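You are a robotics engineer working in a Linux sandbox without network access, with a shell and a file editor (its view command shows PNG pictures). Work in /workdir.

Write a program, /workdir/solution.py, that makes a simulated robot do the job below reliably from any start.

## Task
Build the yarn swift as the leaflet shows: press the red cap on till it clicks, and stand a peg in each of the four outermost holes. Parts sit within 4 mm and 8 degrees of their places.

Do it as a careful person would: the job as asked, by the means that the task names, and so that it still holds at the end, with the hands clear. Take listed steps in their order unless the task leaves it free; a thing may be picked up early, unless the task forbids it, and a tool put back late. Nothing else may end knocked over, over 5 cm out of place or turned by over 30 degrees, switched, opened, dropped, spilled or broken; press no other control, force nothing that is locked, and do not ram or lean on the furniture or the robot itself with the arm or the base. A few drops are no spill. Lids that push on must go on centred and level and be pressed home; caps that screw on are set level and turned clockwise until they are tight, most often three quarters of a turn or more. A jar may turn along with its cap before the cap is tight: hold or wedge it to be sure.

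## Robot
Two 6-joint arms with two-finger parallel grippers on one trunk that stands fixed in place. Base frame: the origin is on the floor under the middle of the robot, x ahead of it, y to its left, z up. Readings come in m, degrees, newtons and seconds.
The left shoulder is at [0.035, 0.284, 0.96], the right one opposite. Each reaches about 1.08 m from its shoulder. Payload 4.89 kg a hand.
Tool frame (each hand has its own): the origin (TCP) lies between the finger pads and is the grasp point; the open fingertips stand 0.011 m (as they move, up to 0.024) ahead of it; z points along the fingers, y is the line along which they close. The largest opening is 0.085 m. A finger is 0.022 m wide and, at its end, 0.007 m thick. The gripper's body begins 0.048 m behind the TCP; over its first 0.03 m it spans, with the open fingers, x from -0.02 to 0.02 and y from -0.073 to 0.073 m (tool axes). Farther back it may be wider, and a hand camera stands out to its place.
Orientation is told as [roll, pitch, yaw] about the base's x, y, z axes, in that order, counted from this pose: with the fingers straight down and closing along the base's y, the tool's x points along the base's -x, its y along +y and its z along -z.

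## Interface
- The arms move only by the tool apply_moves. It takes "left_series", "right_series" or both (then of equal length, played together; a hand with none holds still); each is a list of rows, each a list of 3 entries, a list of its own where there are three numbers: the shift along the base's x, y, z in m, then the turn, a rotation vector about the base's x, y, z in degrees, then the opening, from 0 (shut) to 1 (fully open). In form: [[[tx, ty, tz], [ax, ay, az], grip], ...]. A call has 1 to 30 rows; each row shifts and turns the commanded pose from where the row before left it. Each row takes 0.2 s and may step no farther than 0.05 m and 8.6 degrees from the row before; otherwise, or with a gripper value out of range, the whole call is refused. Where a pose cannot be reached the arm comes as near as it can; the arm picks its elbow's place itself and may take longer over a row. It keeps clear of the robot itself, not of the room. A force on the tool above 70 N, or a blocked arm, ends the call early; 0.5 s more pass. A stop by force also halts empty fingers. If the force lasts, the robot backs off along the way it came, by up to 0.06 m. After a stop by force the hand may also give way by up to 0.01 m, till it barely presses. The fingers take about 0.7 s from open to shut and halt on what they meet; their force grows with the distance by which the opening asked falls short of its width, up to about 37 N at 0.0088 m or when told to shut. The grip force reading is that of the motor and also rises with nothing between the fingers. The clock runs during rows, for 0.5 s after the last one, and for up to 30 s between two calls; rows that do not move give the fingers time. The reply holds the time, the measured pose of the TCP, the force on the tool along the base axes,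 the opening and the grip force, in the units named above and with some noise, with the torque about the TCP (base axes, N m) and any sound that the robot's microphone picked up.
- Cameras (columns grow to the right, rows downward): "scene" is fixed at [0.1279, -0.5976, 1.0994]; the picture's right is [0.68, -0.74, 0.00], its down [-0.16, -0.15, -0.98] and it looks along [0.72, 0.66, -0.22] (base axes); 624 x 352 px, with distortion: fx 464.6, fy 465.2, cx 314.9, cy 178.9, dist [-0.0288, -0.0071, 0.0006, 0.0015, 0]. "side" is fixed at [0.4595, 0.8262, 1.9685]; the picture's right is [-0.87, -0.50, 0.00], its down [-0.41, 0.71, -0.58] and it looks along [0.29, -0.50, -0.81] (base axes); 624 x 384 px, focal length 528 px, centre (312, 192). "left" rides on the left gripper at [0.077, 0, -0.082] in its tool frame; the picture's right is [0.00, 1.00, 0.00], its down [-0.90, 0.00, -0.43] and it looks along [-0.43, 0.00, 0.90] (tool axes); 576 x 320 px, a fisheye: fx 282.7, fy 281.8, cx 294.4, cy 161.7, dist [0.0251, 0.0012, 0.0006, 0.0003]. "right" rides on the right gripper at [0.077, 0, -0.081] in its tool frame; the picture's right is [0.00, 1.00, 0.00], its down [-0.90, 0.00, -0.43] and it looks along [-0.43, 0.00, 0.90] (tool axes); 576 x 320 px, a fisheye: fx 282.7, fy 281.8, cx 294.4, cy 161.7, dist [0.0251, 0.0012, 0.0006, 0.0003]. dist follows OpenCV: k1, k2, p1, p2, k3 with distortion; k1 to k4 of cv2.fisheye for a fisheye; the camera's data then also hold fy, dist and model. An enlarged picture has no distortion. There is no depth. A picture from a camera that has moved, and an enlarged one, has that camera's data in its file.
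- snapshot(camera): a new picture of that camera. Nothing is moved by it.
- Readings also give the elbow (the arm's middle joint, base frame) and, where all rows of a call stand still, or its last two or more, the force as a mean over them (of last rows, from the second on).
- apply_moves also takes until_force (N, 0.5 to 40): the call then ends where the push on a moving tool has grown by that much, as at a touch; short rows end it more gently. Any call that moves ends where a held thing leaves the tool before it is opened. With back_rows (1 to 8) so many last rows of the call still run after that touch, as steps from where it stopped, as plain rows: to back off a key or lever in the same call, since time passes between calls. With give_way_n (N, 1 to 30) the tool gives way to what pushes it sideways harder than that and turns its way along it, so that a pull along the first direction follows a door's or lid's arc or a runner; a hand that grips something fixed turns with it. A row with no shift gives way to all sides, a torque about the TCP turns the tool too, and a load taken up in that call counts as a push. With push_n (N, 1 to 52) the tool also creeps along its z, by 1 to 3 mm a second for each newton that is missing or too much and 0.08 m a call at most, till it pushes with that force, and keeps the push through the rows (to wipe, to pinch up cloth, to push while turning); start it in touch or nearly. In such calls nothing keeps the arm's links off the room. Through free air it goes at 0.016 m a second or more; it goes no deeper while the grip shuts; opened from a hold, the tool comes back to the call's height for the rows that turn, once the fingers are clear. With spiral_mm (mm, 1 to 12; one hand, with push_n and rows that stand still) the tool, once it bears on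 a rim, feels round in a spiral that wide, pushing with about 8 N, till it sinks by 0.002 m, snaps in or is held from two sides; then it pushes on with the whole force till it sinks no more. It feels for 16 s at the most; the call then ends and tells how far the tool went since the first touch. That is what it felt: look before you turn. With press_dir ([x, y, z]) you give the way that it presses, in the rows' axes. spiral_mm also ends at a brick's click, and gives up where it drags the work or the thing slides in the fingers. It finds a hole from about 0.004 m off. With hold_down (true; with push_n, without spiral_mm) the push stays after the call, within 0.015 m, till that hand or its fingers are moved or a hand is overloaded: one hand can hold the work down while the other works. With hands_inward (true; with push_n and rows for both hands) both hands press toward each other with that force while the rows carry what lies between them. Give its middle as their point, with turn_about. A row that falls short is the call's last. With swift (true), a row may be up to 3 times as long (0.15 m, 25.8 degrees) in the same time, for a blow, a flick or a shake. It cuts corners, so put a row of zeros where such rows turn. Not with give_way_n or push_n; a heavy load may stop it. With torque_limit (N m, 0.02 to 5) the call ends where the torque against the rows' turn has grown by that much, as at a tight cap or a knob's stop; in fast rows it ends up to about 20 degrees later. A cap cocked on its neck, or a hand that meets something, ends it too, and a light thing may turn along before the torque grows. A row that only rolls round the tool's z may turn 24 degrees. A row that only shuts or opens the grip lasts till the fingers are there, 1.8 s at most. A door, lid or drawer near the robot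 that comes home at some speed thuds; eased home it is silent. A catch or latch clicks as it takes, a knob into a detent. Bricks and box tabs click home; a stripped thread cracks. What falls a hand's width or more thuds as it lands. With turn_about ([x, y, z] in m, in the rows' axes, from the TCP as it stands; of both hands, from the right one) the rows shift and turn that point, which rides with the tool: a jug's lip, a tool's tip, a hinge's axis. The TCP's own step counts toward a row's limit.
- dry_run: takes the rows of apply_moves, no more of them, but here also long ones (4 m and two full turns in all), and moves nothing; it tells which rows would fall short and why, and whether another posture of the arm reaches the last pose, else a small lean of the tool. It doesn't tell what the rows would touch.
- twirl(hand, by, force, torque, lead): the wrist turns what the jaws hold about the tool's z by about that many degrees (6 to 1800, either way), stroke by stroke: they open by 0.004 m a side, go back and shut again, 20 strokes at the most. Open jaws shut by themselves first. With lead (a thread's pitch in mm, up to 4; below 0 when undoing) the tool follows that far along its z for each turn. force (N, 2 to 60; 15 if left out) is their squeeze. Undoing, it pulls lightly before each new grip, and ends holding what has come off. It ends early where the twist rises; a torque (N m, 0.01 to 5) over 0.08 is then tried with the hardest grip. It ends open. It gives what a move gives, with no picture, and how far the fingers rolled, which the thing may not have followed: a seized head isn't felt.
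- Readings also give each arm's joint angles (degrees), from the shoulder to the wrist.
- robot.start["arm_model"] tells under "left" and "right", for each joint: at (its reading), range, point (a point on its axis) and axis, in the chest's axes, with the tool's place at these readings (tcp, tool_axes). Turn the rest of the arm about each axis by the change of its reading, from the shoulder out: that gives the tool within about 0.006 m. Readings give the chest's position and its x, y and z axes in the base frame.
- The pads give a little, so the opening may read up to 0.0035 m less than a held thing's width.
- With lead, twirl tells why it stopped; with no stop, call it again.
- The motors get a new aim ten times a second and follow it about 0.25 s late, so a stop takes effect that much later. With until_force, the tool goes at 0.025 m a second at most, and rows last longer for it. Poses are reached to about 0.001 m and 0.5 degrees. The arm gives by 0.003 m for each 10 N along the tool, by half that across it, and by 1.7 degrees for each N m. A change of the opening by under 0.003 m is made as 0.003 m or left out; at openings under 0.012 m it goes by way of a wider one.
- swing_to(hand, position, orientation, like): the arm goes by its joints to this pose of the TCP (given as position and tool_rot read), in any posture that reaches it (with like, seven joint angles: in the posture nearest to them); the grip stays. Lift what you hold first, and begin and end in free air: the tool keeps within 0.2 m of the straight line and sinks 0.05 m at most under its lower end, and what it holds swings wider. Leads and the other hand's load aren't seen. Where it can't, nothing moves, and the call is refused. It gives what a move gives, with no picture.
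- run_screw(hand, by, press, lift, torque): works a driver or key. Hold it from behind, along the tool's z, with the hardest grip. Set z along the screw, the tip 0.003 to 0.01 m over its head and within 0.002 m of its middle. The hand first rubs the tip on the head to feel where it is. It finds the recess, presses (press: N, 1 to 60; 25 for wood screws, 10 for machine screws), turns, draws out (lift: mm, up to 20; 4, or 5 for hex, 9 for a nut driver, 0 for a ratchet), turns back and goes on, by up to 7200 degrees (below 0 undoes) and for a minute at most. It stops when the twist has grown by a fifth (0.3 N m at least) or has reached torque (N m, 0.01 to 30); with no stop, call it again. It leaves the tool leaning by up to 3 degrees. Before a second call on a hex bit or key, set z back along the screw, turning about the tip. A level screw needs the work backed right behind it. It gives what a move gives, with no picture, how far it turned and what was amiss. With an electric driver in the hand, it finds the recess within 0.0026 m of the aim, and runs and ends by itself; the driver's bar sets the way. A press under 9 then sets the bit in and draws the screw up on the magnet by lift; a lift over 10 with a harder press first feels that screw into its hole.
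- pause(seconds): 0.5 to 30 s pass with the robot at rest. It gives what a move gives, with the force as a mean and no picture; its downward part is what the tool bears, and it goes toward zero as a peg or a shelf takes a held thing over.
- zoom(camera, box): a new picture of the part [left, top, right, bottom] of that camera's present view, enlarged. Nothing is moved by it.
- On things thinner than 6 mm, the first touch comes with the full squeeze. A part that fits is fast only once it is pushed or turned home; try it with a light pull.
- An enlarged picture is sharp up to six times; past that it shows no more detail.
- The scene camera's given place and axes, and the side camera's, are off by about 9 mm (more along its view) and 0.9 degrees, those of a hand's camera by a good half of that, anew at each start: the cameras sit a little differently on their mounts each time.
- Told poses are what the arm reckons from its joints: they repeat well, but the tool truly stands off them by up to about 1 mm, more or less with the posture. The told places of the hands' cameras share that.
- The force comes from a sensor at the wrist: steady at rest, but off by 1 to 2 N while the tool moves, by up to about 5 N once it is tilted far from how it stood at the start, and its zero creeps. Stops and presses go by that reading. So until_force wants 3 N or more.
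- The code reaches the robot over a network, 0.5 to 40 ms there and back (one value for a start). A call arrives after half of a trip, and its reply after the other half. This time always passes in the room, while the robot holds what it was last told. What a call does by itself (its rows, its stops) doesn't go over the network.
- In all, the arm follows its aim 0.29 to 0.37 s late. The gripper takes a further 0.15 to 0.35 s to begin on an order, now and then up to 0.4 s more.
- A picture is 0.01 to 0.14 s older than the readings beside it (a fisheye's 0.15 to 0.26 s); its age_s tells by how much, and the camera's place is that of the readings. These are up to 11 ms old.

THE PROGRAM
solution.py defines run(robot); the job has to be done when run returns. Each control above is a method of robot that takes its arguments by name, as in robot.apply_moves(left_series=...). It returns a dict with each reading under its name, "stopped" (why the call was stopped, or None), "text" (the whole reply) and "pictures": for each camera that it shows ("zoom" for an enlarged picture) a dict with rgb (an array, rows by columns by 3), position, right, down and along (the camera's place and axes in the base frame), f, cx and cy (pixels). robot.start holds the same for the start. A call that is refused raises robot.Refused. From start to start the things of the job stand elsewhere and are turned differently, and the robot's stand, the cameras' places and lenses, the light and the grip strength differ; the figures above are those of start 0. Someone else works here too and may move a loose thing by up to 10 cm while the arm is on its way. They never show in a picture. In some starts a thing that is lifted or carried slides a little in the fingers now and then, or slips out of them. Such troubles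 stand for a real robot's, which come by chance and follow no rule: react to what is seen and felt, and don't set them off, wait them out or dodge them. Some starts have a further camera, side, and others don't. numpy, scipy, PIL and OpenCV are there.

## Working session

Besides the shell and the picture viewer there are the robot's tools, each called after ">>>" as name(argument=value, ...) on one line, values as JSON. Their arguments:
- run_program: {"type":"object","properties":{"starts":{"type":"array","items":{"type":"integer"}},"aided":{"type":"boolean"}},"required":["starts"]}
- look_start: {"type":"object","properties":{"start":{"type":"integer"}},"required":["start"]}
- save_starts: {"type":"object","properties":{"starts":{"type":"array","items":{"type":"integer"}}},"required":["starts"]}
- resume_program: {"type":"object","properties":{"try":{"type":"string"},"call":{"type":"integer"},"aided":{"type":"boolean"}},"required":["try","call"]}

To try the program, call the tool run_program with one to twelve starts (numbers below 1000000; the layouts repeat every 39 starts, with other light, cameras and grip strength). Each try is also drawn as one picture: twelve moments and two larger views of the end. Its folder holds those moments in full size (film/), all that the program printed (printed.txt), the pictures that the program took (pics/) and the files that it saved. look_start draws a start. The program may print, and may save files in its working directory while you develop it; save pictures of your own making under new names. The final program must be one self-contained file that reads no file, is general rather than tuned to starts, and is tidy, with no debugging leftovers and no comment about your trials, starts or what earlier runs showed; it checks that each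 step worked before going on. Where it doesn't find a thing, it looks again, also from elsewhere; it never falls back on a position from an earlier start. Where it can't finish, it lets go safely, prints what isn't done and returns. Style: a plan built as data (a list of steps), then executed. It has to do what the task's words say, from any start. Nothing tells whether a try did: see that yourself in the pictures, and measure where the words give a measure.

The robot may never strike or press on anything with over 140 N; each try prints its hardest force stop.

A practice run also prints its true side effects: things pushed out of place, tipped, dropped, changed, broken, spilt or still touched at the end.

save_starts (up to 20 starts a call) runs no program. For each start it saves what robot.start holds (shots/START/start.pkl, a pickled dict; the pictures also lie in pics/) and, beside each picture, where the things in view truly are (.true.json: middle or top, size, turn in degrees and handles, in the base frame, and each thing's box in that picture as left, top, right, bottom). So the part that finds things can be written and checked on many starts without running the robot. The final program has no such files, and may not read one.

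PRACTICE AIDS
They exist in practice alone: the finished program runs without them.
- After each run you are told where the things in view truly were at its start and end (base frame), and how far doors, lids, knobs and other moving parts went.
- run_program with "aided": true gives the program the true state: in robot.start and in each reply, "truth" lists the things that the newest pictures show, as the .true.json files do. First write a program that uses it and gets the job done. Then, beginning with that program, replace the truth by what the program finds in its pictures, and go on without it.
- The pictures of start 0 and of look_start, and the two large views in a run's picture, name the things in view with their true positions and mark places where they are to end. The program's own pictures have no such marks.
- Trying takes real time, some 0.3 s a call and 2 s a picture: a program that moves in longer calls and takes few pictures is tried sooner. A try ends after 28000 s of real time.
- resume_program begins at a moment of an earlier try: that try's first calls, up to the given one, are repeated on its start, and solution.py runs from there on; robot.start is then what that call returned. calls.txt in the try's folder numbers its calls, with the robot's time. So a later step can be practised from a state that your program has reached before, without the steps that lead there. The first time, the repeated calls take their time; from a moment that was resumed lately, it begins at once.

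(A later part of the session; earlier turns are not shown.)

View /workdir/start0/pics/000_side.png

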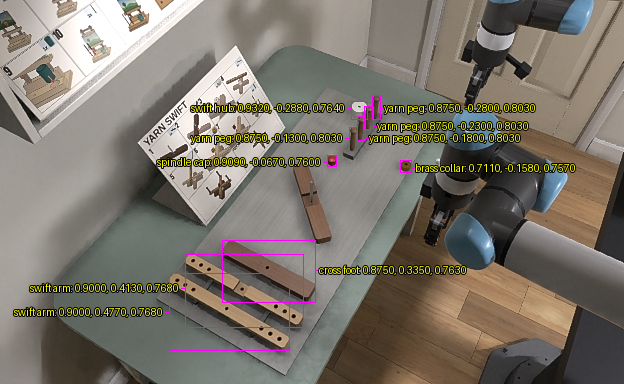

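```bash
cd /workdir && cat solution.py && python3 -c "
import pickle,numpy as np
np.set_printoptions(precision=4,suppress=True,linewidth=170)
for s in (0,5):
    st=pickle.load(open(f'shots/{s}/start.pkl','rb'))
    print([k for k in st])
    print(st['chest position'],st['chest axes'])
    for h in ('left','right'):
        m=st['arm_model'][h]
        print(h,st[h+'_joint angles'],st[h+'_position'],st[h+'_tool_rot'])
        for k in m: print(k,np.array(m[k]).tolist())
    print({k:(v if k!='rgb' else v.shape) for k,v in st['pictures']['left'].items()})
"; cat ls_starts.py; python3 ls_starts.py 2>/dev/null | head -80
```

```text
import numpy as np, pickle, time
from scipy.spatial.transform import Rotation as Rot
R0=np.diag([-1.,1,-1])
def tool_R(yaw,lean):
    return Rot.from_euler('z',yaw,degrees=True).as_matrix()@Rot.from_euler('y',-lean,degrees=True).as_matrix()@R0
class X:
    def __init__(s,robot):
        s.r=robot; s.last=robot.start; s.grip={'left':1,'right':1}; s.ang={'left':(0,0),'right':(0,0)}; s.log=[]
    def pose(s,h):
        return np.array(s.last[h+'_position']),Rot.from_euler('xyz',s.last[h+'_tool_rot'],degrees=True).as_matrix()@R0
    def go(s,h,p,yaw=None,lean=None,grip=None,step=0.045,still=0,**kw):
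        p0,Ra=s.pose(h); y0,l0=s.ang[h]
        yaw=y0 if yaw is None else yaw; lean=l0 if lean is None else lean
        if grip is not None: s.grip[h]=grip
        n=int(max(1,np.ceil(np.linalg.norm(p-p0)/step),np.ceil(np.hypot(yaw-y0,lean-l0)/7.5)))
        rows=[]
        for i in range(1,n+1):
            Rb=tool_R(y0+(yaw-y0)*i/n,l0+(lean-l0)*i/n)
            rows.append([((np.array(p)-p0)/n).tolist(),Rot.from_matrix(Rb@Ra.T).as_rotvec(degrees=True).tolist(),s.grip[h]]); Ra=Rb
        rows+=[[[0,0,0],[0,0,0],s.grip[h]]]*still
        s.ang[h]=(yaw,lean)
        for i in range(0,len(rows),30):
            t=time.time()
            s.last=s.r.apply_moves(**{h+'_series':rows[i:i+30]},**kw)
        q,Q=s.pose(h)
        print(h,'go',np.round(p,4),yaw,lean,'err mm',np.round((q-p)*1e3,1),'deg',np.round(Rot.from_matrix(Q@tool_R(yaw,lean).T).as_rotvec(degrees=True),2),s.last['stopped'],list(s.last['pictures']),'t',s.last['time'],'F',s.last[h+'_contact_force'],'w',s.last[h+'_grip_width'],s.last[h+'_joint angles'],round(time.time()-t,1))
        return s.last
    def pic(s,cam,box=None,tag=''):
        r=s.r.snapshot(camera=cam) if box is None else s.r.zoom(camera=cam,box=[int(b) for b in box])
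        p=r['pictures'][cam if box is None else 'zoom']
        s.log.append(dict(p,cam=cam,tag=tag,box=box,state={k:v for k,v in s.last.items() if k not in('pictures',)}))
        pass
        return p
    def save(s): pickle.dump(s.log,open('log.pkl','wb'))
def fish(p,P):
    d=np.array(P)-p['position']; x,y,z=d@p['right'],d@p['down'],d@p['along']
    r=np.hypot(x,y); th=np.arctan2(r,z); k=p['dist']
    td=th*(1+k[0]*th**2+k[1]*th**4+k[2]*th**6+k[3]*th**8)
    return np.array([p['cx']+p['f']*td*x/r,p['cy']+p['fy']*td*y/r])
def look(x,h,P,half,tag=''):
    p,R=x.pose(h); c=dict(x.r.start['pictures'][h]); R_s=Rot.from_euler('xyz',x.r.start[h+'_tool_rot'],degrees=True).as_matrix()@R0
    Q=R@R_s.T
    c['position']=p+Q@(c['position']-np.array(x.r.start[h+'_position']))
    for k in('right','down','along'): c[k]=Q@c[k]
    u=fish(c,P)
    try: return x.pic(h,[u[0]-half,u[1]-half,u[0]+half,u[1]+half],tag)
    except Exception as e: print('REF',u,half,e)
def run(robot):
    x=X(robot); A=np.array
    x.go('right',A([0.55,-0.45,1.05]),0,0)
    for h,s in(('left',1),('right',-1)):
        for p,lean in[((0.64,0.08*s,1.03),5),((0.79,0.22*s,1.03),5),((0.64,0.38*s,1.03),5)]:
            x.go(h,A(p),0,lean,still=1); x.pic(h,tag='survey')
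    x.save()
['stopped', 'text', 'time', 'left_position', 'left_tool_rot', 'left_contact_force', 'left_wrist_torque', 'left_grip_width', 'left_grip_force', 'left_joint angles', 'left_elbow', 'right_position', 'right_tool_rot', 'right_contact_force', 'right_wrist_torque', 'right_grip_width', 'right_grip_force', 'right_joint angles', 'right_elbow', 'chest position', 'chest axes', 'pictures', 'arm_model']
[-0.0, 0.0001, 0.96] [[1.0, 0.0, 0.0], [0.0, 1.0, 0.0], [0.0, 0.0, 1.0]]
left [10.5, 1.8, 0.0, 99.2, 101.0, 90.0, 10.5] [0.5251, 0.1972, 1.068] [0.0, 0.0, 0.0]
at [10.54, 1.79, 0.0, 99.23, 100.98, 90.0, 10.54]
range [[-170.0, 170.0], [-95.0, 112.0], [0.0, 0.0], [2.0, 164.0], [-66.0, 273.0], [-170.0, 170.0], [-175.0, 175.0]]
point [[0.06, 0.42, 0.0], [0.0348, 0.2843, 0.0], [0.0348, 0.2843, 0.0], [0.0718, 0.4107, 0.4248], [0.4501, 0.3403, 0.3499], [0.4268, 0.2155, 0.3499], [0.5251, 0.1972, 0.2498]]
axis [[0.0, 0.0, -1.0], [0.1829, 0.9831, 0.0], [0.0, 0.0, 0.0], [0.1829, 0.9831, 0.0], [-0.1829, -0.9831, 0.0], [0.9831, -0.1829, -0.0007], [0.0006, -0.0001, 1.0]]
slides [False, False, False, False, False, False, False]
tcp [0.525, 0.1972, 0.1078]
tool_axes [[-1.0, 0.0, 0.0006], [0.0, 1.0, 0.0001], [-0.0006, 0.0001, -1.0]]
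right [10.9, 10.2, 0.0, 86.5, 96.8, 90.0, 10.9] [0.5892, -0.1816, 1.0909] [0.0, -0.1, 0.0]
at [10.91, 10.2, 0.0, 86.5, 96.77, 90.03, 10.89]
range [[-170.0, 170.0], [-95.0, 112.0], [0.0, 0.0], [2.0, 164.0], [-66.0, 273.0], [-170.0, 170.0], [-175.0, 175.0]]
point [[0.06, -0.42, 0.0], [0.0339, -0.2845, 0.0], [0.0339, -0.2845, 0.0], [0.1325, -0.3989, 0.4183], [0.5148, -0.3252, 0.3726], [0.4908, -0.2005, 0.3726], [0.5891, -0.1816, 0.2727]]
axis [[0.0, 0.0, 1.0], [-0.1893, 0.9819, 0.0], [0.0, 0.0, 0.0], [-0.1893, 0.9819, 0.0], [0.1893, -0.9819, 0.0], [-0.9819, -0.1893, -0.0013], [0.0014, -0.0002, -1.0]]
slides [False, False, False, False, False, False, False]
tcp [0.5893, -0.1816, 0.1307]
tool_axes [[-1.0, -0.0004, -0.0014], [-0.0004, 1.0, -0.0002], [0.0014, -0.0002, -1.0]]
{'position': array([0.4485, 0.1976, 1.1499]), 'right': array([ 0.0008,  1.    , -0.0011]), 'down': array([ 0.9031, -0.0003,  0.4295]), 'along': array([ 0.4295, -0.0013, -0.9031]), 'f': 282.7, 'cx': 294.4, 'cy': 161.7, 'fy': 281.8, 'dist': array([0.0251, 0.0012, 0.0006, 0.0003]), 'model': 'fisheye', 'age_s': 0.254, 'rgb': (320, 576, 3)}
['stopped', 'text', 'time', 'left_position', 'left_tool_rot', 'left_contact_force', 'left_wrist_torque', 'left_grip_width', 'left_grip_force', 'left_joint angles', 'left_elbow', 'right_position', 'right_tool_rot', 'right_contact_force', 'right_wrist_torque', 'right_grip_width', 'right_grip_force', 'right_joint angles', 'right_elbow', 'chest position', 'chest axes', 'pictures', 'arm_model']
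[-0.0001, 0.0001, 0.9599] [[1.0, 0.0, 0.0], [0.0, 1.0, 0.0], [0.0, 0.0, 1.0]]
left [6.8, 23.8, 0.0, 81.0, 104.8, 90.0, 6.7] [0.69, 0.2103, 1.0068] [0.0, 0.0, 0.0]
at [6.76, 23.78, 0.0, 81.02, 104.79, 89.98, 6.75]
range [[-170.0, 170.0], [-95.0, 112.0], [0.0, 0.0], [2.0, 164.0], [-66.0, 273.0], [-170.0, 170.0], [-175.0, 175.0]]
point [[0.06, 0.42, 0.0], [0.0438, 0.283, 0.0], [0.0438, 0.283, 0.0], [0.2293, 0.3929, 0.3889], [0.6057, 0.3483, 0.2888], [0.5908, 0.2222, 0.2888], [0.69, 0.2104, 0.1888]]
axis [[0.0, 0.0, -1.0], [0.1177, 0.9931, 0.0], [0.0, 0.0, 0.0], [0.1177, 0.9931, 0.0], [-0.1177, -0.9931, 0.0], [0.9931, -0.1177, -0.0003], [0.0003, 0.0003, 1.0]]
slides [False, False, False, False, False, False, False]
tcp [0.69, 0.2104, 0.0467]
tool_axes [[-1.0, 0.0001, 0.0003], [0.0001, 1.0, -0.0003], [-0.0003, -0.0003, -1.0]]
right [8.4, -1.0, 0.0, 98.6, 97.6, 89.9, 8.4] [0.5162, -0.2166, 1.0913] [0.1, 0.0, 0.0]
at [8.44, -1.0, 0.0, 98.56, 97.58, 89.95, 8.42]
range [[-170.0, 170.0], [-95.0, 112.0], [0.0, 0.0], [2.0, 164.0], [-66.0, 273.0], [-170.0, 170.0], [-175.0, 175.0]]
point [[0.06, -0.42, 0.0], [0.0397, -0.2835, 0.0], [0.0397, -0.2835, 0.0], [0.0516, -0.4142, 0.4249], [0.436, -0.3571, 0.3733], [0.4174, -0.2315, 0.3733], [0.5163, -0.2167, 0.2734]]
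axis [[0.0, 0.0, 1.0], [-0.1468, 0.9892, 0.0], [0.0, 0.0, 0.0], [-0.1468, 0.9892, 0.0], [0.1468, -0.9892, 0.0], [-0.9892, -0.1468, -0.0003], [0.0001, 0.0009, -1.0]]
slides [False, False, False, False, False, False, False]
tcp [0.5163, -0.2166, 0.1313]
tool_axes [[-1.0, -0.0004, -0.0001], [-0.0004, 1.0, 0.0009], [0.0001, 0.0009, -1.0]]
{'position': array([0.6128, 0.2107, 1.0887]), 'right': array([0.0013, 1.    , 0.0002]), 'down': array([ 0.9029, -0.0014,  0.4298]), 'along': array([ 0.4298, -0.0003, -0.9029]), 'f': 282.7, 'cx': 294.4, 'cy': 161.7, 'fy': 281.8, 'dist': array([0.0251, 0.0012, 0.0006, 0.0003]), 'model': 'fisheye', 'age_s': 0.256, 'rgb': (320, 576, 3)}
import pickle,json,glob,os,sys
import numpy as np
for s in sorted(int(x) for x in os.listdir('shots')):
    st=pickle.load(open(f'shots/{s}/start.pkl','rb'))
    things={}
    for f in glob.glob(f'shots/{s}/pics/*.true.json'):
        for t in json.load(open(f))['things']:
            things[(t['name'],tuple(t['centre']))]=t
    print(s,list(st['pictures']),'L',st['left_position'],'R',st['right_position'],'chest',st['chest position'],'scene',np.round(st['pictures']['scene']['position'],2))
    print('   ',' | '.join(f"{k[0].split()[-1]} {t['centre']} y{t['yaw']:.0f} t{t['tilt']}" for k,t in sorted(things.items())))
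0 ['scene', 'right', 'left', 'side'] L [0.5251, 0.1972, 1.068] R [0.5892, -0.1816, 1.0909] chest [-0.0, 0.0001, 0.96] scene [ 0.13 -0.6   1.1 ]
    collar [0.711, -0.158, 0.757] y-136 t0 | foot [0.875, 0.335, 0.763] y0 t0 | cap [0.909, -0.067, 0.76] y50 t0 | arm [0.9, 0.413, 0.768] y0 t0 | arm [0.9, 0.477, 0.768] y0 t180 | hub [0.932, -0.288, 0.764] y162 t0 | peg [0.875, -0.28, 0.803] y-90 t0 | peg [0.875, -0.23, 0.803] y-90 t0 | peg [0.875, -0.18, 0.803] y-90 t0 | peg [0.875, -0.13, 0.803] y-90 t0
1 ['scene', 'right', 'left', 'side'] L [0.6663, 0.2935, 1.0116] R [0.6468, -0.3529, 1.0017] chest [0.0001, -0.0002, 0.96] scene [-0.02  0.99  1.25]
    collar [0.765, -0.166, 0.757] y-74 t0 | foot [0.772, 0.224, 0.763] y166 t0 | cap [0.874, -0.342, 0.76] y-138 t0 | foot [0.835, 0.045, 0.802] y-45 t0 | arm [0.85, 0.363, 0.768] y0 t0 | arm [0.85, 0.427, 0.768] y0 t180 | hub [0.635, -0.164, 0.761] y-131 t15 | peg [0.825, -0.33, 0.803] y-90 t0 | peg [0.825, -0.28, 0.803] y-90 t0 | peg [0.825, -0.23, 0.803] y-90 t0 | peg [0.825, -0.18, 0.803] y-90 t0 | board [0.84, 0.045, 0.753] y-90 t0
2 ['scene', 'right', 'left', 'side'] L [0.5757, 0.2553, 1.0076] R [0.6217, -0.1791, 1.0452] chest [-0.0001, 0.0, 0.96] scene [0.29 0.81 1.14]
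    collar [0.917, -0.103, 0.757] y-5 t0 | foot [0.83, 0.298, 0.763] y27 t0 | cap [0.784, -0.405, 0.753] y137 t90 | foot [0.835, 0.095, 0.802] y-45 t0 | arm [0.85, 0.413, 0.768] y0 t0 | arm [0.85, 0.477, 0.768] y0 t180 | hub [0.66, -0.005, 0.764] y170 t0 | peg [0.825, -0.28, 0.803] y-90 t0 | peg [0.825, -0.23, 0.803] y-90 t0 | peg [0.825, -0.18, 0.803] y-90 t0 | peg [0.825, -0.13, 0.803] y-90 t0 | board [0.84, 0.095, 0.753] y-90 t0
3 ['scene', 'right', 'left', 'side'] L [0.6291, 0.2519, 1.0344] R [0.5867, -0.2941, 1.0499] chest [-0.0, -0.0, 0.9601] scene [ 0.29 -0.74  1.14]
    collar [0.938, -0.196, 0.757] y176 t0 | foot [0.905, 0.28, 0.763] y-170 t0 | cap [0.739, -0.376, 0.76] y-108 t0 | foot [0.885, 0.045, 0.802] y-45 t0 | arm [0.9, 0.363, 0.768] y0 t0 | arm [0.9, 0.427, 0.768] y0 t180 | hub [0.874, -0.392, 0.764] y-169 t0 | peg [0.875, -0.33, 0.803] y-90 t0 | peg [0.875, -0.28, 0.803] y-90 t0 | peg [0.875, -0.23, 0.803] y-90 t0 | peg [0.875, -0.18, 0.803] y-90 t0 | board [0.89, 0.045, 0.753] y-90 t0
4 ['scene', 'right', 'left', 'side'] L [0.5521, 0.3117, 1.1003] R [0.3914, -0.602, 1.0841] chest [0.0, -0.0001, 0.9601] scene [0.5  0.9  1.33]
    collar [0.717, 0.026, 0.757] y-111 t0 | foot [0.875, 0.285, 0.763] y0 t0 | cap [0.997, -0.095, 0.76] y-156 t0 | arm [0.9, 0.363, 0.768] y0 t0 | arm [0.9, 0.427, 0.768] y0 t180 | hub [0.824, -0.288, 0.764] y-7 t0 | peg [0.875, -0.33, 0.803] y-90 t0 | peg [0.875, -0.28, 0.803] y-90 t0 | peg [0.875, -0.23, 0.803] y-90 t0 | peg [0.875, -0.18, 0.803] y-90 t0
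5 ['scene', 'right', 'left', 'side'] L [0.69, 0.2103, 1.0068] R [0.5162, -0.2166, 1.0913] chest [-0.0001, 0.0001, 0.9599] scene [ 0.51 -1.17  1.18]
    collar [0.906, -0.323, 0.757] y123 t0 | foot [0.778, 0.228, 0.763] y0 t0 | cap [0.773, -0.257, 0.76] y38 t0 | foot [0.835, 0.045, 0.802] y-45 t0 | arm [0.85, 0.363, 0.768] y0 t0 | arm [0.85, 0.427, 0.768] y0 t180 | hub [0.661, -0.098, 0.764] y-148 t0 | peg [0.825, -0.33, 0.803] y-90 t0 | peg [0.825, -0.28, 0.803] y-90 t0 | peg [0.825, -0.23, 0.803] y-90 t0 | peg [0.825, -0.18, 0.803] y-90 t0 | board [0.84, 0.045, 0.753] y-90 t0
6 ['scene', 'right', 'left', 'side'] L [0.6028, 0.2049, 1.0428] R [0.6182, -0.294, 1.0729] chest [-0.0, 0.0, 0.96] scene [0.67 0.91 1.27]
    collar [0.764, -0.34, 0.757] y123 t0 | foot [0.737, 0.23, 0.762] y-17 t1 | cap [0.652, -0.299, 0.76] y93 t0 | foot [0.835, 0.045, 0.802] y-45 t0 | arm [0.85, 0.363, 0.768] y0 t0 | arm [0.85, 0.427, 0.768] y0 t180 | hub [0.898, -0.135, 0.764] y59 t0 | peg [0.825, -0.33, 0.803] y-90 t0 | peg [0.825, -0.28, 0.803] y-90 t0 | peg [0.825, -0.23, 0.803] y-90 t0 | peg [0.825, -0.18, 0.803] y-90 t0 | board [0.84, 0.045, 0.753] y-90 t0
7 ['scene', 'right', 'left', 'side'] L [0.6185, 0.2999, 1.0916] R [0.3844, -0.6286, 1.0053] chest [0.0, -0.0, 0.9601] scene [-0.1   0.95  1.45]
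    collar [0.674, -0.392, 0.757] y0 t0 | foot [0.718, 0.276, 0.762] y-169 t1 | cap [0.908, -0.136, 0.76] y-143 t0 | arm [0.85, 0.363, 0.768] y0 t0 | arm [0.85, 0.427, 0.768] y0 t180 | hub [0.656, -0.227, 0.764] y-47 t0 | peg [0.825, -0.33, 0.803] y-90 t0 | peg [0.825, -0.28, 0.803] y-90 t0 | peg [0.825, -0.23, 0.803] y-90 t0 | peg [0.825, -0.18, 0.803] y-90 t0
8 ['scene', 'right', 'left', 'side'] L [0.632, 0.2687, 1.0714] R [0.5669, -0.3665, 1.0473] chest [-0.0001, -0.0002, 0.9598] scene [0.14 0.67 1.21]
    collar [0.663, -0.279, 0.757] y90 t0 | foot [0.756, 0.207, 0.762] y-176 t1 | cap [0.779, -0.186, 0.76] y78 t0 | arm [0.85, 0.313, 0.768] y0 t0 | arm [0.85, 0.377, 0.768] y0 t180 | hub [0.891, -0.182, 0.764] y38 t0 | peg [0.825, -0.38, 0.803] y-90 t0 | peg [0.825, -0.33, 0.803] y-90 t0 | peg [0.825, -0.28, 0.803] y-90 t0 | peg [0.825, -0.23, 0.803] y-90 t0
9 ['scene', 'right', 'left', 'side'] L [0.516, 0.2185, 1.0833] R [0.3819, -0.62, 1.0573] chest [0.0001, 0.0001, 0.96] scene [0.05 0.69 1.26]
    collar [0.639, -0.185, 0.753] y48 t23 | foot [0.796, 0.211, 0.763] y-169 t0 | cap [0.899, -0.188, 0.76] y-22 t0 | arm [0.85, 0.363, 0.768] y0 t0 | arm [0.85, 0.427, 0.768] y0 t180 | hub [0.685, -0.309, 0.764] y-112 t0 | peg [0.825, -0.33, 0.803] y-90 t0 | peg [0.825, -0.28, 0.803] y-90 t0 | peg [0.825, -0.23, 0.803] y-90 t0 | peg [0.825, -0.18, 0.803] y-90 t0
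10 ['scene', 'right', 'left', 'side'] L [0.594, 0.2791, 1.0668] R [0.5759, -0.1916, 1.076] chest [0.0001, -0.0001, 0.9598] scene [ 0.38 -0.78  1.19]
    collar [0.686, -0.082, 0.757] y-178 t0 | foot [0.871, 0.233, 0.763] y162 t0 | cap [0.929, -0.264, 0.76] y-123 t0 | arm [0.85, 0.363, 0.768] y0 t0 | arm [0.85, 0.427, 0.768] y0 t180 | hub [0.766, -0.136, 0.764] y61 t0 | peg [0.825, -0.33, 0.803] y-90 t0 | peg [0.825, -0.28, 0.803] y-90 t0 | peg [0.825, -0.23, 0.803] y-90 t0 | peg [0.825, -0.18, 0.803] y-90 t0
11 ['scene', 'right', 'left', 'side'] L [0.6267, 0.2052, 1.0358] R [0.5967, -0.2701, 1.0319] chest [-0.0, 0.0, 0.9601] scene [0.57 0.84 1.31]
    collar [0.923, -0.263, 0.757] y-128 t0 | foot [0.906, 0.249, 0.763] y-1 t0 | cap [0.909, -0.204, 0.76] y125 t0 | foot [0.835, 0.045, 0.802] y-45 t0 | arm [0.85, 0.363, 0.768] y0 t0 | arm [0.85, 0.427, 0.768] y0 t180 | hub [0.884, -0.355, 0.764] y-65 t0 | peg [0.825, -0.33, 0.803] y-90 t0 | peg [0.825, -0.28, 0.803] y-90 t0 | peg [0.825, -0.23, 0.803] y-90 t0 | peg [0.825, -0.18, 0.803] y-90 t0 | board [0.84, 0.045, 0.753] y-90 t0
12 ['scene', 'right', 'left', 'side'] L [0.6226, 0.1611, 1.0535] R [0.5236, -0.3541, 1.0986] chest [-0.0002, -0.0, 0.9601] scene [ 0.52 -0.92  1.12]
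    collar [0.912, -0.318, 0.757] y-81 t0 | foot [0.825, 0.185, 0.763] y0 t0 | cap [0.75, -0.206, 0.76] y34 t0 | foot [0.835, -0.055, 0.802] y-45 t0 | arm [0.85, 0.263, 0.768] y0 t0 | arm [0.85, 0.327, 0.768] y0 t180 | hub [0.887, -0.425, 0.764] y-51 t0 | peg [0.825, -0.43, 0.803] y-90 t0 | peg [0.825, -0.38, 0.803] y-90 t0 | peg [0.825, -0.33, 0.803] y-90 t0 | peg [0.825, -0.28, 0.803] y-90 t0 | board [0.84, -0.055, 0.753] y-90 t0
13 ['scene', 'right', 'left', 'side'] L [0.5646, 0.2096, 1.0895] R [0.5975, -0.3501, 1.0407] chest [0.0, -0.0002, 0.9599] scene [0.5  0.85 1.08]
    collar [0.867, -0.432, 0.757] y-159 t0 | foot [0.802, 0.161, 0.762] y-9 t1 | cap [0.811, -0.16, 0.76] y-80 t0 | arm [0.9, 0.313, 0.768] y0 t0 | arm [0.9, 0.377, 0.768] y0 t180 | hub [0.965, -0.346, 0.764] y-4 t0 | peg [0.875, -0.38, 0.803] y-90 t0 | peg [0.875, -0.33, 0.803] y-90 t0 | peg [0.875, -0.28, 0.803] y-90 t0 | peg [0.875, -0.23, 0.803] y-90 t0
14 ['scene', 'right', 'left', 'side'] L [0.6047, 0.2031, 1.0896] R [0.5889, -0.2882, 1.0214] chest [-0.0, -0.0001, 0.96] scene [ 0.64 -0.9   1.09]
    collar [0.874, -0.286, 0.757] y165 t0 | foot [0.876, 0.276, 0.763] y12 t0 | cap [0.708, -0.096, 0.76] y-107 t0 | foot [0.835, 0.045, 0.802] y-45 t0 | arm [0.85, 0.363, 0.768] y0 t0 | arm [0.85, 0.427, 0.768] y0 t180 | hub [0.832, -0.389, 0.764] y129 t0 | peg [0.825, -0.33, 0.803] y-90 t0 | peg [0.825, -0.28, 0.803] y-90 t0 | peg [0.825, -0.23, 0.803] y-90 t0 | peg [0.825, -0.18, 0.803] y-90 t0 | board [0.84, 0.045, 0.753] y-90 t0
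15 ['scene', 'right', 'left', 'side'] L [0.4988, 0.2567, 1.0907] R [0.6295, -0.289, 1.0545] chest [0.0002, -0.0001, 0.9599] scene [ 0.24 -0.7   1.1 ]
    collar [0.714, -0.119, 0.757] y-42 t0 | foot [0.762, 0.24, 0.763] y169 t0 | cap [0.797, -0.107, 0.76] y89 t0 | arm [0.85, 0.363, 0.768] y0 t0 | arm [0.85, 0.427, 0.768] y0 t180 | hub [0.638, -0.253, 0.761] y142 t17 | peg [0.825, -0.33, 0.803] y-90 t0 | peg [0.825, -0.28, 0.803] y-90 t0 | peg [0.825, -0.23, 0.803] y-90 t0 | peg [0.825, -0.18, 0.803] y-90 t0
16 ['scene', 'right', 'left', 'side'] L [0.6129, 0.2632, 1.016] R [0.6254, -0.265, 1.0796] chest [0.0001, 0.0001, 0.9602] scene [0.27 0.85 1.19]
    collar [0.724, -0.026, 0.757] y-51 t0 | foot [0.929, 0.245, 0.763] y178 t0 | cap [0.937, -0.086, 0.76] y-31 t0 | foot [0.885, 0.095, 0.802] y-45 t0 | arm [0.9, 0.413, 0.768] y0 t0 | arm [0.9, 0.477, 0.768] y0 t180 | hub [0.747, -0.101, 0.764] y-49 t0 | peg [0.875, -0.28, 0.803] y-90 t0 | peg [0.875, -0.23, 0.803] y-90 t0 | peg [0.875, -0.18, 0.803] y-90 t0 | peg [0.875, -0.13, 0.803] y-90 t0 | board [0.89, 0.095, 0.753] y-90 t0
17 ['scene', 'right', 'left', 'side'] L [0.5366, 0.1622, 1.0548] R [0.6615, -0.3905, 1.097] chest [0.0002, -0.0001, 0.96] scene [0.45 0.92 1.17]
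    collar [0.927, -0.232, 0.757] y33 t0 | foot [0.66, -0.003, 0.763] y-100 t0 | cap [0.778, -0.347, 0.76] y69 t0 | foot [0.835, 0.045, 0.802] y-45 t0 | arm [0.85, 0.363, 0.768] y0 t0 | arm [0.85, 0.427, 0.768] y0 t180 | hub [0.662, -0.295, 0.764] y-112 t0 | peg [0.825, -0.33, 0.803] y-90 t0 | peg [0.825, -0.28, 0.803] y-90 t0 | peg [0.825, -0.23, 0.803] y-90 t0 | peg [0.825, -0.18, 0.803] y-90 t0
18 ['scene', 'right', 'left', 'side'] L [0.635, 0.2531, 1.0307] R [0.3986, -0.6012, 1.0792] chest [0.0001, 0.0001, 0.9597] scene [-0.2   1.    1.21]
    collar [0.945, -0.163, 0.757] y-88 t0 | foot [0.841, 0.28, 0.763] y-164 t0 | cap [0.762, -0.23, 0.76] y-34 t0 | foot [0.885, 0.095, 0.802] y-45 t0 | arm [0.9, 0.413, 0.768] y0 t0 | arm [0.9, 0.477, 0.768] y0 t180 | hub [0.778, -0.059, 0.764] y-55 t0 | peg [0.875, -0.28, 0.803] y-90 t0 | peg [0.875, -0.23, 0.803] y-90 t0 | peg [0.875, -0.18, 0.803] y-90 t0 | peg [0.875, -0.13, 0.803] y-90 t0 | board [0.89, 0.095, 0.753] y-90 t0
19 ['scene', 'right', 'left', 'side'] L [0.5255, 0.1955, 1.0904] R [0.5999, -0.3247, 1.0595] chest [0.0001, 0.0001, 0.9599] scene [0.12 1.08 1.15]
    collar [0.726, -0.168, 0.757] y119 t0 | foot [0.875, 0.235, 0.763] y0 t0 | cap [0.674, -0.374, 0.753] y98 t90 | arm [0.9, 0.313, 0.768] y0 t0 | arm [0.9, 0.377, 0.768] y0 t180 | hub [0.941, -0.253, 0.764] y41 t0 | peg [0.875, -0.38, 0.803] y-90 t0 | peg [0.875, -0.33, 0.803] y-90 t0 | peg [0.875, -0.28, 0.803] y-90 t0 | peg [0.875, -0.23, 0.803] y-90 t0
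```

```bash
cd /workdir && cut -c1-260 runs/006_start0/printed.txt | head -70; echo; cut -c1-900 runs/005_start0/printed.txt | grep -v ' go ' | head -30
```

```text
left go [0.6  0.45 1.05] 0 0 err mm [0.4 0.1 0. ] deg [-0.2  0.1  0. ] None [] t 1.9 F [0.1, -0.1, 0.1] w 0.0852 [-17.6, 5.8, 0.0, 97.5, 103.2, 89.8, -17.6] 1.7
right go [ 0.62 -0.15  0.93] -48 0 err mm [ 0.5 -0.3 -0.6] deg [ 0.14 -0.01 -0.2 ] None [] t 4.3 F [-0.4, 0.0, 0.5] w 0.0852 [13.2, 22.1, 0.0, 95.6, 117.8, 89.9, 61.4] 2.1
right go [ 0.62 -0.15  0.93] 42 0 err mm [0.3 0.1 0.5] deg [-0.08 -0.21  0.1 ] None [] t 7.8 F [0.1, 0.0, -0.1] w 0.0852 [13.3, 22.0, 0.0, 95.6, 117.8, 90.1, -28.8] 2.9
right go [ 0.62 -0.15  0.93] 42 0 err mm [-0.4 -0.4  0.7] deg [-0.01 -0.28  0.1 ] None [] t 9.5 F [0.0, 0.1, 0.1] w 0.0252 [13.3, 21.9, 0.0, 95.8, 117.9, 90.1, -28.9] 1.4
right go [ 0.62 -0.15  0.93] 42 0 err mm [ 0.2  0.  -0.5] deg [0.03 0.56 0.1 ] None [] t 11.2 F [0.0, 0.0, -0.2] w 0.0852 [13.3, 22.3, 0.0, 95.1, 116.9, 89.8, -28.9] 1.5
right go [ 0.7  -0.15  1.  ] 0 10 err mm [0.5 0.  0. ] deg [ 0.1  -0.   -0.18] None [] t 13.0 F [0.1, 1.0, -0.6] w 0.0852 [12.5, 24.0, 0.0, 84.9, 118.7, 92.1, 12.6] 1.7
right go [0.7694 0.1154 0.936 ] -10 30 err mm [-0.9  0.5  0.5] deg [-0.1  -0.08 -0.05] None [] t 15.5 F [0.5, 1.5, -1.3] w 0.0852 [33.9, 51.6, 0.0, 55.7, 129.9, 110.5, 39.8] 2.6
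right go [0.7774 0.0197 0.9251] 35 35 err mm [0.2 0.2 0.5] deg [-0.14 -0.22  0.03] None [] t 17.9 F [0.5, 2.9, 0.1] w 0.0852 [19.9, 41.0, 0.0, 82.1, 157.3, 81.5, -12.6] 1.7
right go [ 0.8672 -0.0059  0.9456] 80 25 err mm [-0.2 -0.5  0. ] deg [ 0.02  0.09 -0.06] None [] t 20.4 F [0.2, 1.4, 1.0] w 0.0852 [12.5, 55.8, 0.0, 41.8, 107.6, 67.0, -65.3] 2.2
right go [0.8412 0.0643 0.9661] 35 10 err mm [-0.4  0.2  0.1] deg [ 0.06 -0.08  0.1 ] None [] t 22.9 F [0.4, 1.4, 0.2] w 0.0852 [22.9, 62.6, 0.0, 22.8, 95.2, 87.9, -12.0] 2.4
right go [ 0.8323 -0.1053  0.9469] -30 20 err mm [ 1.  -0.1  0.4] deg [ 0.03 -0.13 -0.07] None [] t 25.8 F [0.5, 1.3, -1.3] w 0.0852 [17.1, 45.2, 0.0, 61.1, 120.3, 104.6, 45.4] 2.4
right go [ 0.8124 -0.1662  0.9363] 30 30 err mm [ 0.2 -0.9  0.4] deg [-0.18  0.13 -0.05] None [] t 28.7 F [0.9, 2.8, -0.1] w 0.0852 [5.2, 34.8, 0.0, 87.4, 149.6, 78.1, -21.8] 2.6
right go [ 0.8754 -0.1298  0.9555] 30 0 err mm [ 0.2 -0.2 -0.3] deg [ 0.1  -0.17 -0.2 ] None [] t 30.6 F [0.6, 0.3, 0.3] w 0.0852 [10.7, 58.6, 0.0, 29.1, 87.8, 89.9, -19.2] 1.7
right go [ 0.7185 -0.1624  0.8389] -30 10 err mm [-0.6  0.9  0.2] deg [0.18 0.12 0.32] None [] t 33.5 F [0.7, 0.7, -0.4] w 0.0852 [12.8, 36.9, 0.0, 89.9, 134.1, 96.5, 42.0] 2.4
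right go [ 0.7177 -0.1524  0.8389] 40 10 err mm [ 0.1 -0.7 -0.3] deg [ 0.02  0.28 -0.17] None [] t 36.5 F [0.0, 0.5, 0.3] w 0.0852 [9.4, 36.0, 0.0, 92.0, 136.4, 84.9, -30.0] 2.6
right go [ 0.7535 -0.158   0.8276] 0 -15 err mm [-0.   0.5  0. ] deg [-0.48 -0.1   0.23] None [] t 39.0 F [-0.2, -1.4, 0.3] w 0.0852 [9.7, 50.4, 0.0, 61.0, 96.7, 88.0, 9.3] 1.8
right go [ 0.8  -0.25  1.  ] 0 0 err mm [ 0.2 -0.9  0.8] deg [0.3 0.  0. ] None [] t 40.7 F [0.5, 0.0, 0.2] w 0.0852 [2.6, 37.6, 0.0, 60.4, 98.0, 89.7, 2.6] 1.6
right go [ 0.9303 -0.2859  0.919 ] -50 0 err mm [ 0.   0.4 -0.2] deg [ 0.02  0.28 -0.1 ] None [] t 43.2 F [-0.1, 0.1, -0.3] w 0.0852 [0.0, 63.3, 0.0, 25.1, 88.2, 90.0, 50.1] 1.9
right go [ 0.9306 -0.2903  0.919 ] 60 0 err mm [-0.2  0.5 -0.4] deg [ 0.36  0.02 -0.1 ] None [] t 47.2 F [0.5, 0.3, -0.1] w 0.0852 [-0.4, 62.7, 0.0, 26.4, 89.1, 89.6, -60.3] 3.4
right go [ 0.9325 -0.2907  0.919 ] 100 0 err mm [-0.6 -0.1  0. ] deg [-0.18 -0.13  0.2 ] None [] t 49.5 F [0.3, 0.4, -0.2] w 0.0852 [-0.3, 63.1, 0.0, 25.7, 88.9, 90.2, -100.4] 1.9
right go [ 0.6  -0.45  1.05] 0 0 err mm [0.2 0.  0.7] deg [ 0.1 -0.5 -0.1] None [] t 53.0 F [0.5, 0.2, -0.3] w 0.0852 [-17.6, 5.5, 0.0, 97.9, 103.9, 89.8, -17.6] 3.6
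left go [0.7834 0.0363 0.936 ] 30 30 err mm [-1.3 -0.1 -1. ] deg [-0.15 -0.09  0.1 ] None [] t 56.2 F [-0.6, -0.9, -0.3] w 0.0852 [25.6, 43.6, 0.0, 69.6, 131.3, 114.3, 51.8] 3.6
left go [0.7659 0.1505 0.9251] -25 35 err mm [0.5 0.4 0.7] deg [ 0.27 -0.01 -0.03] None [] t 58.9 F [0.5, -0.9, -0.4] w 0.0852 [7.5, 31.4, 0.0, 99.0, 164.1, 80.2, -14.7] 2.6
left go [0.8672 0.1959 0.9456] -80 25 err mm [ 0.5 -0.3  0. ] deg [-0.23  0.14 -0.08] None [] t 61.6 F [0.9, 1.3, 0.4] w 0.0852 [-0.8, 46.5, 0.0, 57.5, 108.2, 65.1, -79.9] 2.1
left go [0.8522 0.1103 0.97  ] -25 5 err mm [-0.7 -0.6 -0.2] deg [ 0.36 -0.17  0.13] None [] t 64.3 F [-0.2, 0.8, 0.2] w 0.0852 [12.1, 50.4, 0.0, 43.7, 99.1, 89.2, -12.7] 1.9
left go [0.8613 0.1187 0.9381] -45 25 err mm [0.6 0.  0.8] deg [-0.05  0.33 -0.23] None [] t 66.2 F [0.2, 0.3, 0.4] w 0.0852 [7.3, 43.9, 0.0, 67.3, 131.1, 74.8, -35.2] 1.7
left go [0.8091 0.4339 0.9292] -45 10 err mm [-0.1 -0.1 -1. ] deg [-0.07 -0.07  0.  ] None [] t 68.8 F [0.7, 0.7, 0.2] w 0.0852 [-14.2, 35.3, 0.0, 77.1, 117.6, 81.3, -58.8] 2.4
left go [0.8091 0.3921 0.9292] 45 10 err mm [-0.2 -0.2  0.3] deg [ 0.21 -0.07  0.12] None [] t 72.3 F [0.0, 0.0, -0.5] w 0.0852 [-6.0, 35.7, 0.0, 77.0, 120.5, 96.4, 38.6] 2.9
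left go [0.8  0.2  0.95] -45 0 err mm [ 0.5 -0.6  0. ] deg [ 0.21  0.21 -0.1 ] None [] t 75.6 F [0.6, 0.6, 0.3] w 0.0 [6.7, 41.2, 0.0, 61.7, 102.6, 90.2, -38.4] 3.3
left go [0.85 0.2  0.85] -45 0 err mm [-0.4  0.   0.8] deg [-0.14  0.   -0.  ] None [] t 76.9 F [0.2, 0.2, 1.2] w 0.0 [6.1, 52.5, 0.0, 56.2, 108.6, 89.8, -38.9] 1.4
left go [0.85  0.2   0.782] -45 0 err mm [0.5 0.  0. ] deg [-0.14  0.   -0.  ] None [] t 80.2 F [0.5, 0.1, -0.2] w 0.0 [6.1, 56.8, 0.0, 58.8, 115.6, 89.9, -38.9] 3.7
left go [0.83  0.18  0.782] -45 0 err mm [0.6 0.5 0.6] deg [0.21 0.21 0.1 ] None [] t 82.1 F [1.0, 1.4, 0.4] w 0.0 [7.8, 55.0, 0.0, 62.1, 116.9, 90.2, -37.2] 2.9
time: 82.1
left_position: [0.8306, 0.1805, 0.7826]
left_tool_rot: [0.0, 0.3, -44.9]
left_contact_force: [1.0, 1.4, 0.4]
left_wrist_torque: [-0.12, 0.07, 0.0]
left_grip_width: 0.0
left_grip_force: 29.7
left_joint angles: [7.8, 55.0, 0.0, 62.1, 116.9, 90.2, -37.2]
left_elbow: [0.404, 0.366, 1.204]
right_position: [0.6002, -0.45, 1.0509]
right_tool_rot: [0.0, -0.4, 0.1]
right_contact_force: [-0.1, 0.2, -0.5]
right_wrist_torque: [-0.05, 0.0, 0.01]
right_grip_width: 0.0852
right_grip_force: 0.1
right_joint angles: [-17.6, 5.6, 0.0, 97.8, 103.7, 89.9, -17.7]
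right_elbow: [0.1023, -0.4259, 1.383]
left joints allow a turn about the tool's z of: [130.0, -210.0]
chest position: [-0.0, 0.0001, 0.96]
chest axes: [[1.0, 0.0, 0.0], [0.0, 1.0, 0.0], [0.0, 0.0, 1.0]]
dict_keys(['stopped', 'text', 'time', 'left_position', 'left_tool_rot', 'left_contact_force', 'left_wrist_torque', 'left_grip_width', 'left_grip_force', 'left_joint angles', 'left_elbow', 'right_position', 'right_tool_rot', 'right_contact_force', 'right_wrist_
left go [0.85  0.2   0.782] -45 0 err mm [-0.4  0.2 -0.6] deg [-0.14  0.   -0.  ] None [] t 83.0 F [0.1, 0.5, 0.1] w 0.0 [6.1, 56.7, 0.0, 59.0, 115.8, 89.9, -38.8] 1.1
left go [0.85 0.2  0.9 ] -45 0 err mm [ 0.  -0.4 -0.1] deg [ 0.14 -0.14  0.1 ] None [] t 84.2 F [-0.7, 0.4, -0.4] w 0.0 [6.2, 50.3, 0.0, 52.9, 103.4, 90.2, -38.7] 1.6

pic 0 left [np.float64(223.378638558545), np.float64(56.094160163073894), np.float64(363.378638558545), np.float64(196.0941601630739)] 1089.8 293.9 438.0 armend
pic 1 left [np.float64(109.32585154482794), np.float64(57.97232522341258), np.float64(249.32585154482794), np.float64(197.97232522341258)] 904.7 722.9 426.8 footend
pic 2 left [np.float64(245.7093259745945), np.float64(109.3626261114145), np.float64(345.7093259745945), np.float64(209.3626261114145)] 1591.7 284.3 303.5 armmid
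pic 3 left [np.float64(114.84709530018154), np.float64(64.54224329283561), np.float64(234.84709530018154), np.float64(184.54224329283562)] 1050.7 803.9 458.4 footmid
pic 4 left [np.float64(331.48377500919065), np.float64(99.41834586862001), np.float64(451.48377500919065), np.float64(219.41834586862)] 1167.8 -152.0 300.8 arm2mid
pic 5 left [np.float64(249.36812415113945), np.float64(169.0869259608091), np.float64(339.36812415113945), np.float64(259.08692596080914)] 1716.7 290.1 -44.7 sptip
pic 6 left [np.float64(214.4557008702169), np.float64(46.78673909329527), np.float64(374.4557008702169), np.float64(206.78673909329527)] 939.0 289.2 420.3 spfoot
pic 7 left None 282.7 294.4 161.7 
rel [0, 0, 0] 1 0 [0.  0.  0.3] [ 0.2 -0.1  0.3] [0.0, -19.9, -0.1] [14.8, 47.9, 0.0, 66.3, 133.5, 95.0, 13.8] [0.2, 0.3, -0.2] 9.7
rel [0, 0, 0] 1 5 [ 0.   0.  -0.1] [ 0.2 -0.1  0.2] [0.0, -19.9, -0.1] [14.8, 47.9, 0.0, 66.3, 133.5, 95.0, 13.8] [0.1, 0.2, -0.2] 11.5
rel [0.3, 0, 0] 1 0 [0. 0. 0.] [ 0.2 -0.1  0.2] [0.0, -19.9, -0.1] [14.8, 47.9, 0.0, 66.3, 133.5, 95.0, 13.8] [-0.2, 0.4, -0.4] 12.4
rel [0.3, 0, 0] 1 0 [0. 0. 0.] [ 0.2 -0.1  0.2] [0.0, -19.9, -0.1] [14.8, 47.9, 0.0, 66.3, 133.5, 95.0, 13.8] [-0.2, 0.5, -0.4] 13.2
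rel [0.3, 0, 0] 1 0 [ 1.1  0.  -0.1] [ 1.3 -0.1  0.1] [0.0, -19.9, -0.1] [14.7, 48.0, 0.0, 66.0, 133.4, 95.0, 13.8] [-0.3, -0.3, -0.6] 14.1
rel [0.3, 0, 0] 1 0 [-0.1 -0.1  0.2] [ 1.2 -0.2  0.3] [0.0, -19.9, -0.1] [14.8, 48.0, 0.0, 66.1, 133.4, 95.0, 13.8] [-0.3, -0.4, -0.7] 15.0
rel [0, 0.3, 0] 1 0 [ 0.   0.  -0.1] [ 1.2 -0.2  0.2] [0.0, -19.9, -0.1] [14.8, 48.0, 0.0, 66.1, 133.4, 95.0, 13.8] [-0.2, -0.4, -0.2] 15.8
rel [0, 0.3, 0] 1 0 [0.7 0.7 0. ] [1.9 0.5 0.2] [0.0, -19.9, -0.1] [14.7, 48.0, 0.0, 66.0, 133.3, 94.9, 13.7] [-0.2, -1.0, -0.8] 16.7
rel [0, 0.3, 0] 1 0 [-0.3  0.1 -0.1] [1.6 0.6 0.1] [0.0, -19.9, -0.1] [14.7, 48.0, 0.0, 66.0, 133.4, 94.9, 13.7] [-0.1, -1.0, -0.6] 17.7
rel [0, 0.3, 0] 1 0 [-0.4  0.6  0.1] [1.2 1.2 0.2] [0.0, -19.9, -0.1] [14.6, 47.9, 0.0, 66.2, 133.5, 94.9, 13.7] [0.2, -1.0, -0.8] 18.6
rel [-0.5, -0.5, 0] 1 2 [0. 0. 0.] [1.2 1.2 0.2] [0.0, -19.9, -0.1] [14.6, 47.9, 0.0, 66.2, 133.5, 94.9, 13.7] [0.0, -0.8, -0.9] 19.8
rel [-0.5, -0.5, 0] 1 2 [-0.8 -0.6 -0.1] [0.4 0.6 0.1] [0.0, -19.9, -0.1] [14.7, 47.9, 0.0, 66.3, 133.5, 95.0, 13.7] [0.4, -1.0, -0.2] 21.1
rel [-0.5, -0.5, 0] 1 2 [-0.8 -1.   0.2] [-0.4 -0.4  0.3] [0.0, -19.9, -0.1] [14.8, 47.8, 0.0, 66.4, 133.5, 95.0, 13.8] [0.3, -0.8, -0.4] 22.4
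rel [1, 0, 0] 1 2 [1.6 0.2 0. ] [ 1.2 -0.2  0.3] [0.0, -19.9, -0.1] [14.8, 48.0, 0.0, 66.1, 133.4, 95.0, 13.8] [0.4, -0.8, -0.1] 23.6
rel [1, 0, 0] 1 2 [ 1.2 -0.1  0.1] [ 2.4 -0.3  0.4] [0.0, -19.9, -0.1] [14.7, 48.2, 0.0, 65.7, 133.2, 95.0, 13.8] [0.7, -0.8, -0.3] 24.9
rel [1, 0, 0] 1 2 [0.  0.  0.1] [ 2.4 -0.3  0.5] [0.0, -19.9, -0.1] [14.7, 48.2, 0.0, 65.7, 133.2, 95.0, 13.8] [0.6, -0.3, -0.1] 26.1
rel [0, -2, 0] 1 2 [ 0.4 -1.9 -0.2] [ 2.8 -2.2  0.3] [0.0, -19.9, -0.1] [14.9, 48.3, 0.0, 65.4, 133.0, 95.0, 13.9] [-0.4, -0.5, -0.4] 27.4
rel [0, -2, 0] 1 2 [ 0.1 -1.8  0. ] [ 2.9 -4.   0.3] [0.0, -19.9, -0.1] [15.0, 48.4, 0.0, 65.3, 133.0, 95.0, 14.0] [0.1, -0.4, -0.4] 28.6
rel [0, 0, 10] 2 0 [-0.1  0.1 10.1] [ 2.8 -3.9 10.4] [0.0, -19.9, -0.1] [15.0, 47.8, 0.0, 64.8, 131.9, 95.0, 14.0] [-0.1, -0.3, -0.9] 29.7
rel [0, 0, 0] 1 0 [0.1 0.  0. ] [ 2.9 -3.9 10.4] [0.0, -19.9, -0.1] [15.0, 47.8, 0.0, 64.8, 131.9, 95.0, 14.0] [0.2, -0.7, -0.9] 30.5
rel [0, 0, -10] 2 0 [  0.1  -0.2 -10. ] [ 3.  -4.1  0.4] [0.0, -19.9, -0.1] [15.0, 48.4, 0.0, 65.2, 132.9, 95.0, 14.0] [0.1, -0.4, 0.1] 31.6
rel [0, 0, 0] 1 0 [0.  0.  0.2] [ 3.  -4.1  0.6] [0.0, -19.9, -0.1] [15.0, 48.4, 0.0, 65.2, 132.9, 95.0, 14.0] [0.1, -0.2, 0.2] 32.4
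```

```bash
cd /workdir && cat t_col.py t_cal.py; cat shots/1/pics/*side*.true.json | head -c 2500; ls shots/1/pics; python3 -c "
import cv2,scipy,numpy,sys;print(cv2.__version__,scipy.__version__,numpy.__version__,sys.version)"
```

```text
exec(open('dev.py').read()); from truth import *
M=np.full((700,1400,3),255,'u1')
class Ax:
    def __init__(s,o):
        s.o=o
        for g in np.arange(-1,2.1,.25):
            cv2.line(M,s.p(g,-1),s.p(g,2.2),(200,200,200)if g else(0,0,0));cv2.line(M,s.p(-.5,g),s.p(2,g),(200,200,200)if g else(0,0,0))
            cv2.putText(M,str(g),s.p(g,-.7),0,.35,(0,0,0));cv2.putText(M,str(g),s.p(-.45,g),0,.35,(0,0,0))
    def p(s,x,y): return (int(s.o+(max(x,-.5)+.5)*270),int(500-y*240))
    def scatter(a,x,y,c,s):
        for i,j in zip(x,y): cv2.circle(M,a.p(i,j),3,c,-1)
ax=[Ax(0),Ax(700)]
col={'cross foot':(200,0,200),'swift hub':(255,0,0),'brass collar':(0,200,200),'swift arm':(0,130,255),'yarn peg':(0,0,0),'spindle cap':(0,0,255),'table':(0,160,0),'board':(130,130,130)}
for s in range(20):
    st=pickle.load(open(f'shots/{s}/start.pkl','rb')); T,sp=truth_of(s)
    for h in('left','right'):
        v=View(st['pictures'][h],np.eye(4),pose(st[h+'_position'],FINGERS_DOWN),0.085)
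        g=np.stack(np.meshgrid(np.arange(.66,1.0,.01),np.arange(-.4,.45,.01),[.75]),-1).reshape(-1,3)
        ok=v.shows(g,[])
        if ok.sum()<300: continue
        c=sample(v.rgb,v.pixels(g[ok])[None])[0]+4
        lg=np.log(c); grey=np.median(lg-lg.mean(1,keepdims=True),0); br=np.median(lg.mean(1))
        things=T+[dict(name='table',centre=[sp[0]-.215,y,.74],yaw=0) for y in(-.2,0,.2)]+[dict(name='board',centre=[sp[0]-.14,sp[1]+y,.749],yaw=0) for y in(-.4,.1)]
        for t in things:
            if t['name'] not in col: continue
            p=np.array(t['centre']); a=np.radians(t['yaw']); d=np.array([np.cos(a),np.sin(a),0])
            P={'cross foot':[p+d*.07+UP*.012,p-d*.07+UP*.012],'swift arm':[p+d*.06+UP*.009,p-d*.06+UP*.009],'swift hub':[p+UP*.015+[.013,0,0]],'brass collar':[p+UP*.008+[-.01,0,0]],'yarn peg':[p+UP*.043]}.get(t['name'],[p])
            P=np.array(P); P=P[v.shows(P,[])]
            P=P[np.abs(v.pixels(P)[:,0]-288)<200] if len(P) else P
            if not len(P): continue
            l=np.log(sample(v.rgb,v.pixels(P)[None])[0]+4)-grey
            ax[0].scatter(l[:,0]-l[:,1],l[:,1]-l[:,2],c=col[t['name']],s=12)
            ax[1].scatter(l[:,0]-l[:,2],l.mean(1)-br,c=col[t['name']],s=12)
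cv2.imwrite('tmp/a.png',M)
exec(open('dev.py').read())
L=pickle.load(open('runs/006_start0/log.pkl','rb'))
SP=Round([(4,0),(4,90),(2.5,92)])
FOOT=Bar((260,44,28),6,45,1,spindle=SP)
ims=[]
for PIXEL_ORIGIN in (-0.5,):
  mounts={'left':np.eye(4),'right':np.eye(4)}
  for h in ('left','right'):
    V=[oldview(p,mounts) for p in L if p['cam']==h and p['tag']=='cal']
    th=Thing('foot',FOOT,pose=level([0.885,0.095,0.763],-45))
    t=time.time(); s=calibrate(V,th,[])
    print(h,s,show(th.pose),mounts[h][:3,3]*1e3,turn_between(np.eye(4),mounts[h]),time.time()-t)
    for v in V:
        f=fit([v],FOOT,[th.pose],(3,3,3,1,1,1)); print('   ',f.support,show(f.pose),v.faint)
        ims.append(draw(v,th))
sheet(ims,'tmp/a.png',4,0.8)
pickle.dump(mounts,open('tmp/mounts0.pkl','wb'))
{"time_s": 0.0, "things": [{"name": "cross foot", "centre": [0.772, 0.224, 0.763], "size": [0.26, 0.044, 0.028], "yaw": 166.0, "tilt": 0, "foot_top_z": [0.749, 0.777], "box": [266, 214, 320, 272]}, {"name": "swift hub", "centre": [0.635, -0.164, 0.761], "size": [0.048, 0.048, 0.03], "yaw": -131.0, "tilt": 15, "foot_top_z": [0.737, 0.784], "box": [390, 190, 406, 206]}, {"name": "brass collar", "centre": [0.765, -0.166, 0.757], "size": [0.03, 0.03, 0.016], "yaw": -74.0, "tilt": 0, "foot_top_z": [0.749, 0.765], "box": [364, 176, 373, 185]}, {"name": "swift arm", "centre": [0.85, 0.363, 0.768], "size": [0.34, 0.03, 0.018], "yaw": 0.0, "tilt": 0, "foot_top_z": [0.759, 0.777], "box": [206, 221, 284, 285]}, {"name": "swift arm", "centre": [0.85, 0.427, 0.768], "size": [0.34, 0.03, 0.018], "yaw": 0.0, "tilt": 180, "foot_top_z": [0.759, 0.777], "box": [190, 232, 269, 299]}, {"name": "yarn peg", "centre": [0.825, -0.18, 0.803], "size": [0.021, 0.021, 0.104], "yaw": -90.0, "tilt": 0, "foot_top_z": [0.751, 0.855], "box":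 [356, 150, 362, 171]}, {"name": "yarn peg", "centre": [0.825, -0.23, 0.803], "size": [0.021, 0.021, 0.104], "yaw": -90.0, "tilt": 0, "foot_top_z": [0.751, 0.855], "box": [364, 143, 371, 164]}, {"name": "yarn peg", "centre": [0.825, -0.28, 0.803], "size": [0.021, 0.021, 0.104], "yaw": -90.0, "tilt": 0, "foot_top_z": [0.751, 0.855], "box": [373, 137, 379, 157]}, {"name": "yarn peg", "centre": [0.825, -0.33, 0.803], "size": [0.021, 0.021, 0.104], "yaw": -90.0, "tilt": 0, "foot_top_z": [0.751, 0.855], "box": [381, 130, 388, 151]}, {"name": "spindle cap", "centre": [0.874, -0.342, 0.76], "size": [0.026, 0.026, 0.023], "yaw": -138.0, "tilt": 0, "foot_top_z": [0.749, 0.772]}, {"name": "spindle foot", "centre": [0.835, 0.045, 0.802], "size": [0.26, 0.044, 0.106], "yaw": -45.0, "tilt": 0, "foot_top_z": [0.749, 0.855], "box": [309, 221, 323, 232]}, {"name": "yarn swift project board", "centre": [0.84, 0.045, 0.753], "size": [0.88, 0.38, 0.027], "yaw": -90.0, "tilt": 0, "foot_top_z": [0.74, 0.767], "box": [178, 124, 430, 318]}]}000_left.json
000_left.png
000_left.true.json
000_right.json
000_right.png
000_right.true.json
000_scene.json
000_scene.png
000_scene.true.json
000_side.json
000_side.png
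000_side.true.json
4.12.0 1.16.1 2.3.5 3.13.15 (main, Aug  5 2026, 12:25:43) [GCC 15.3.0]
```

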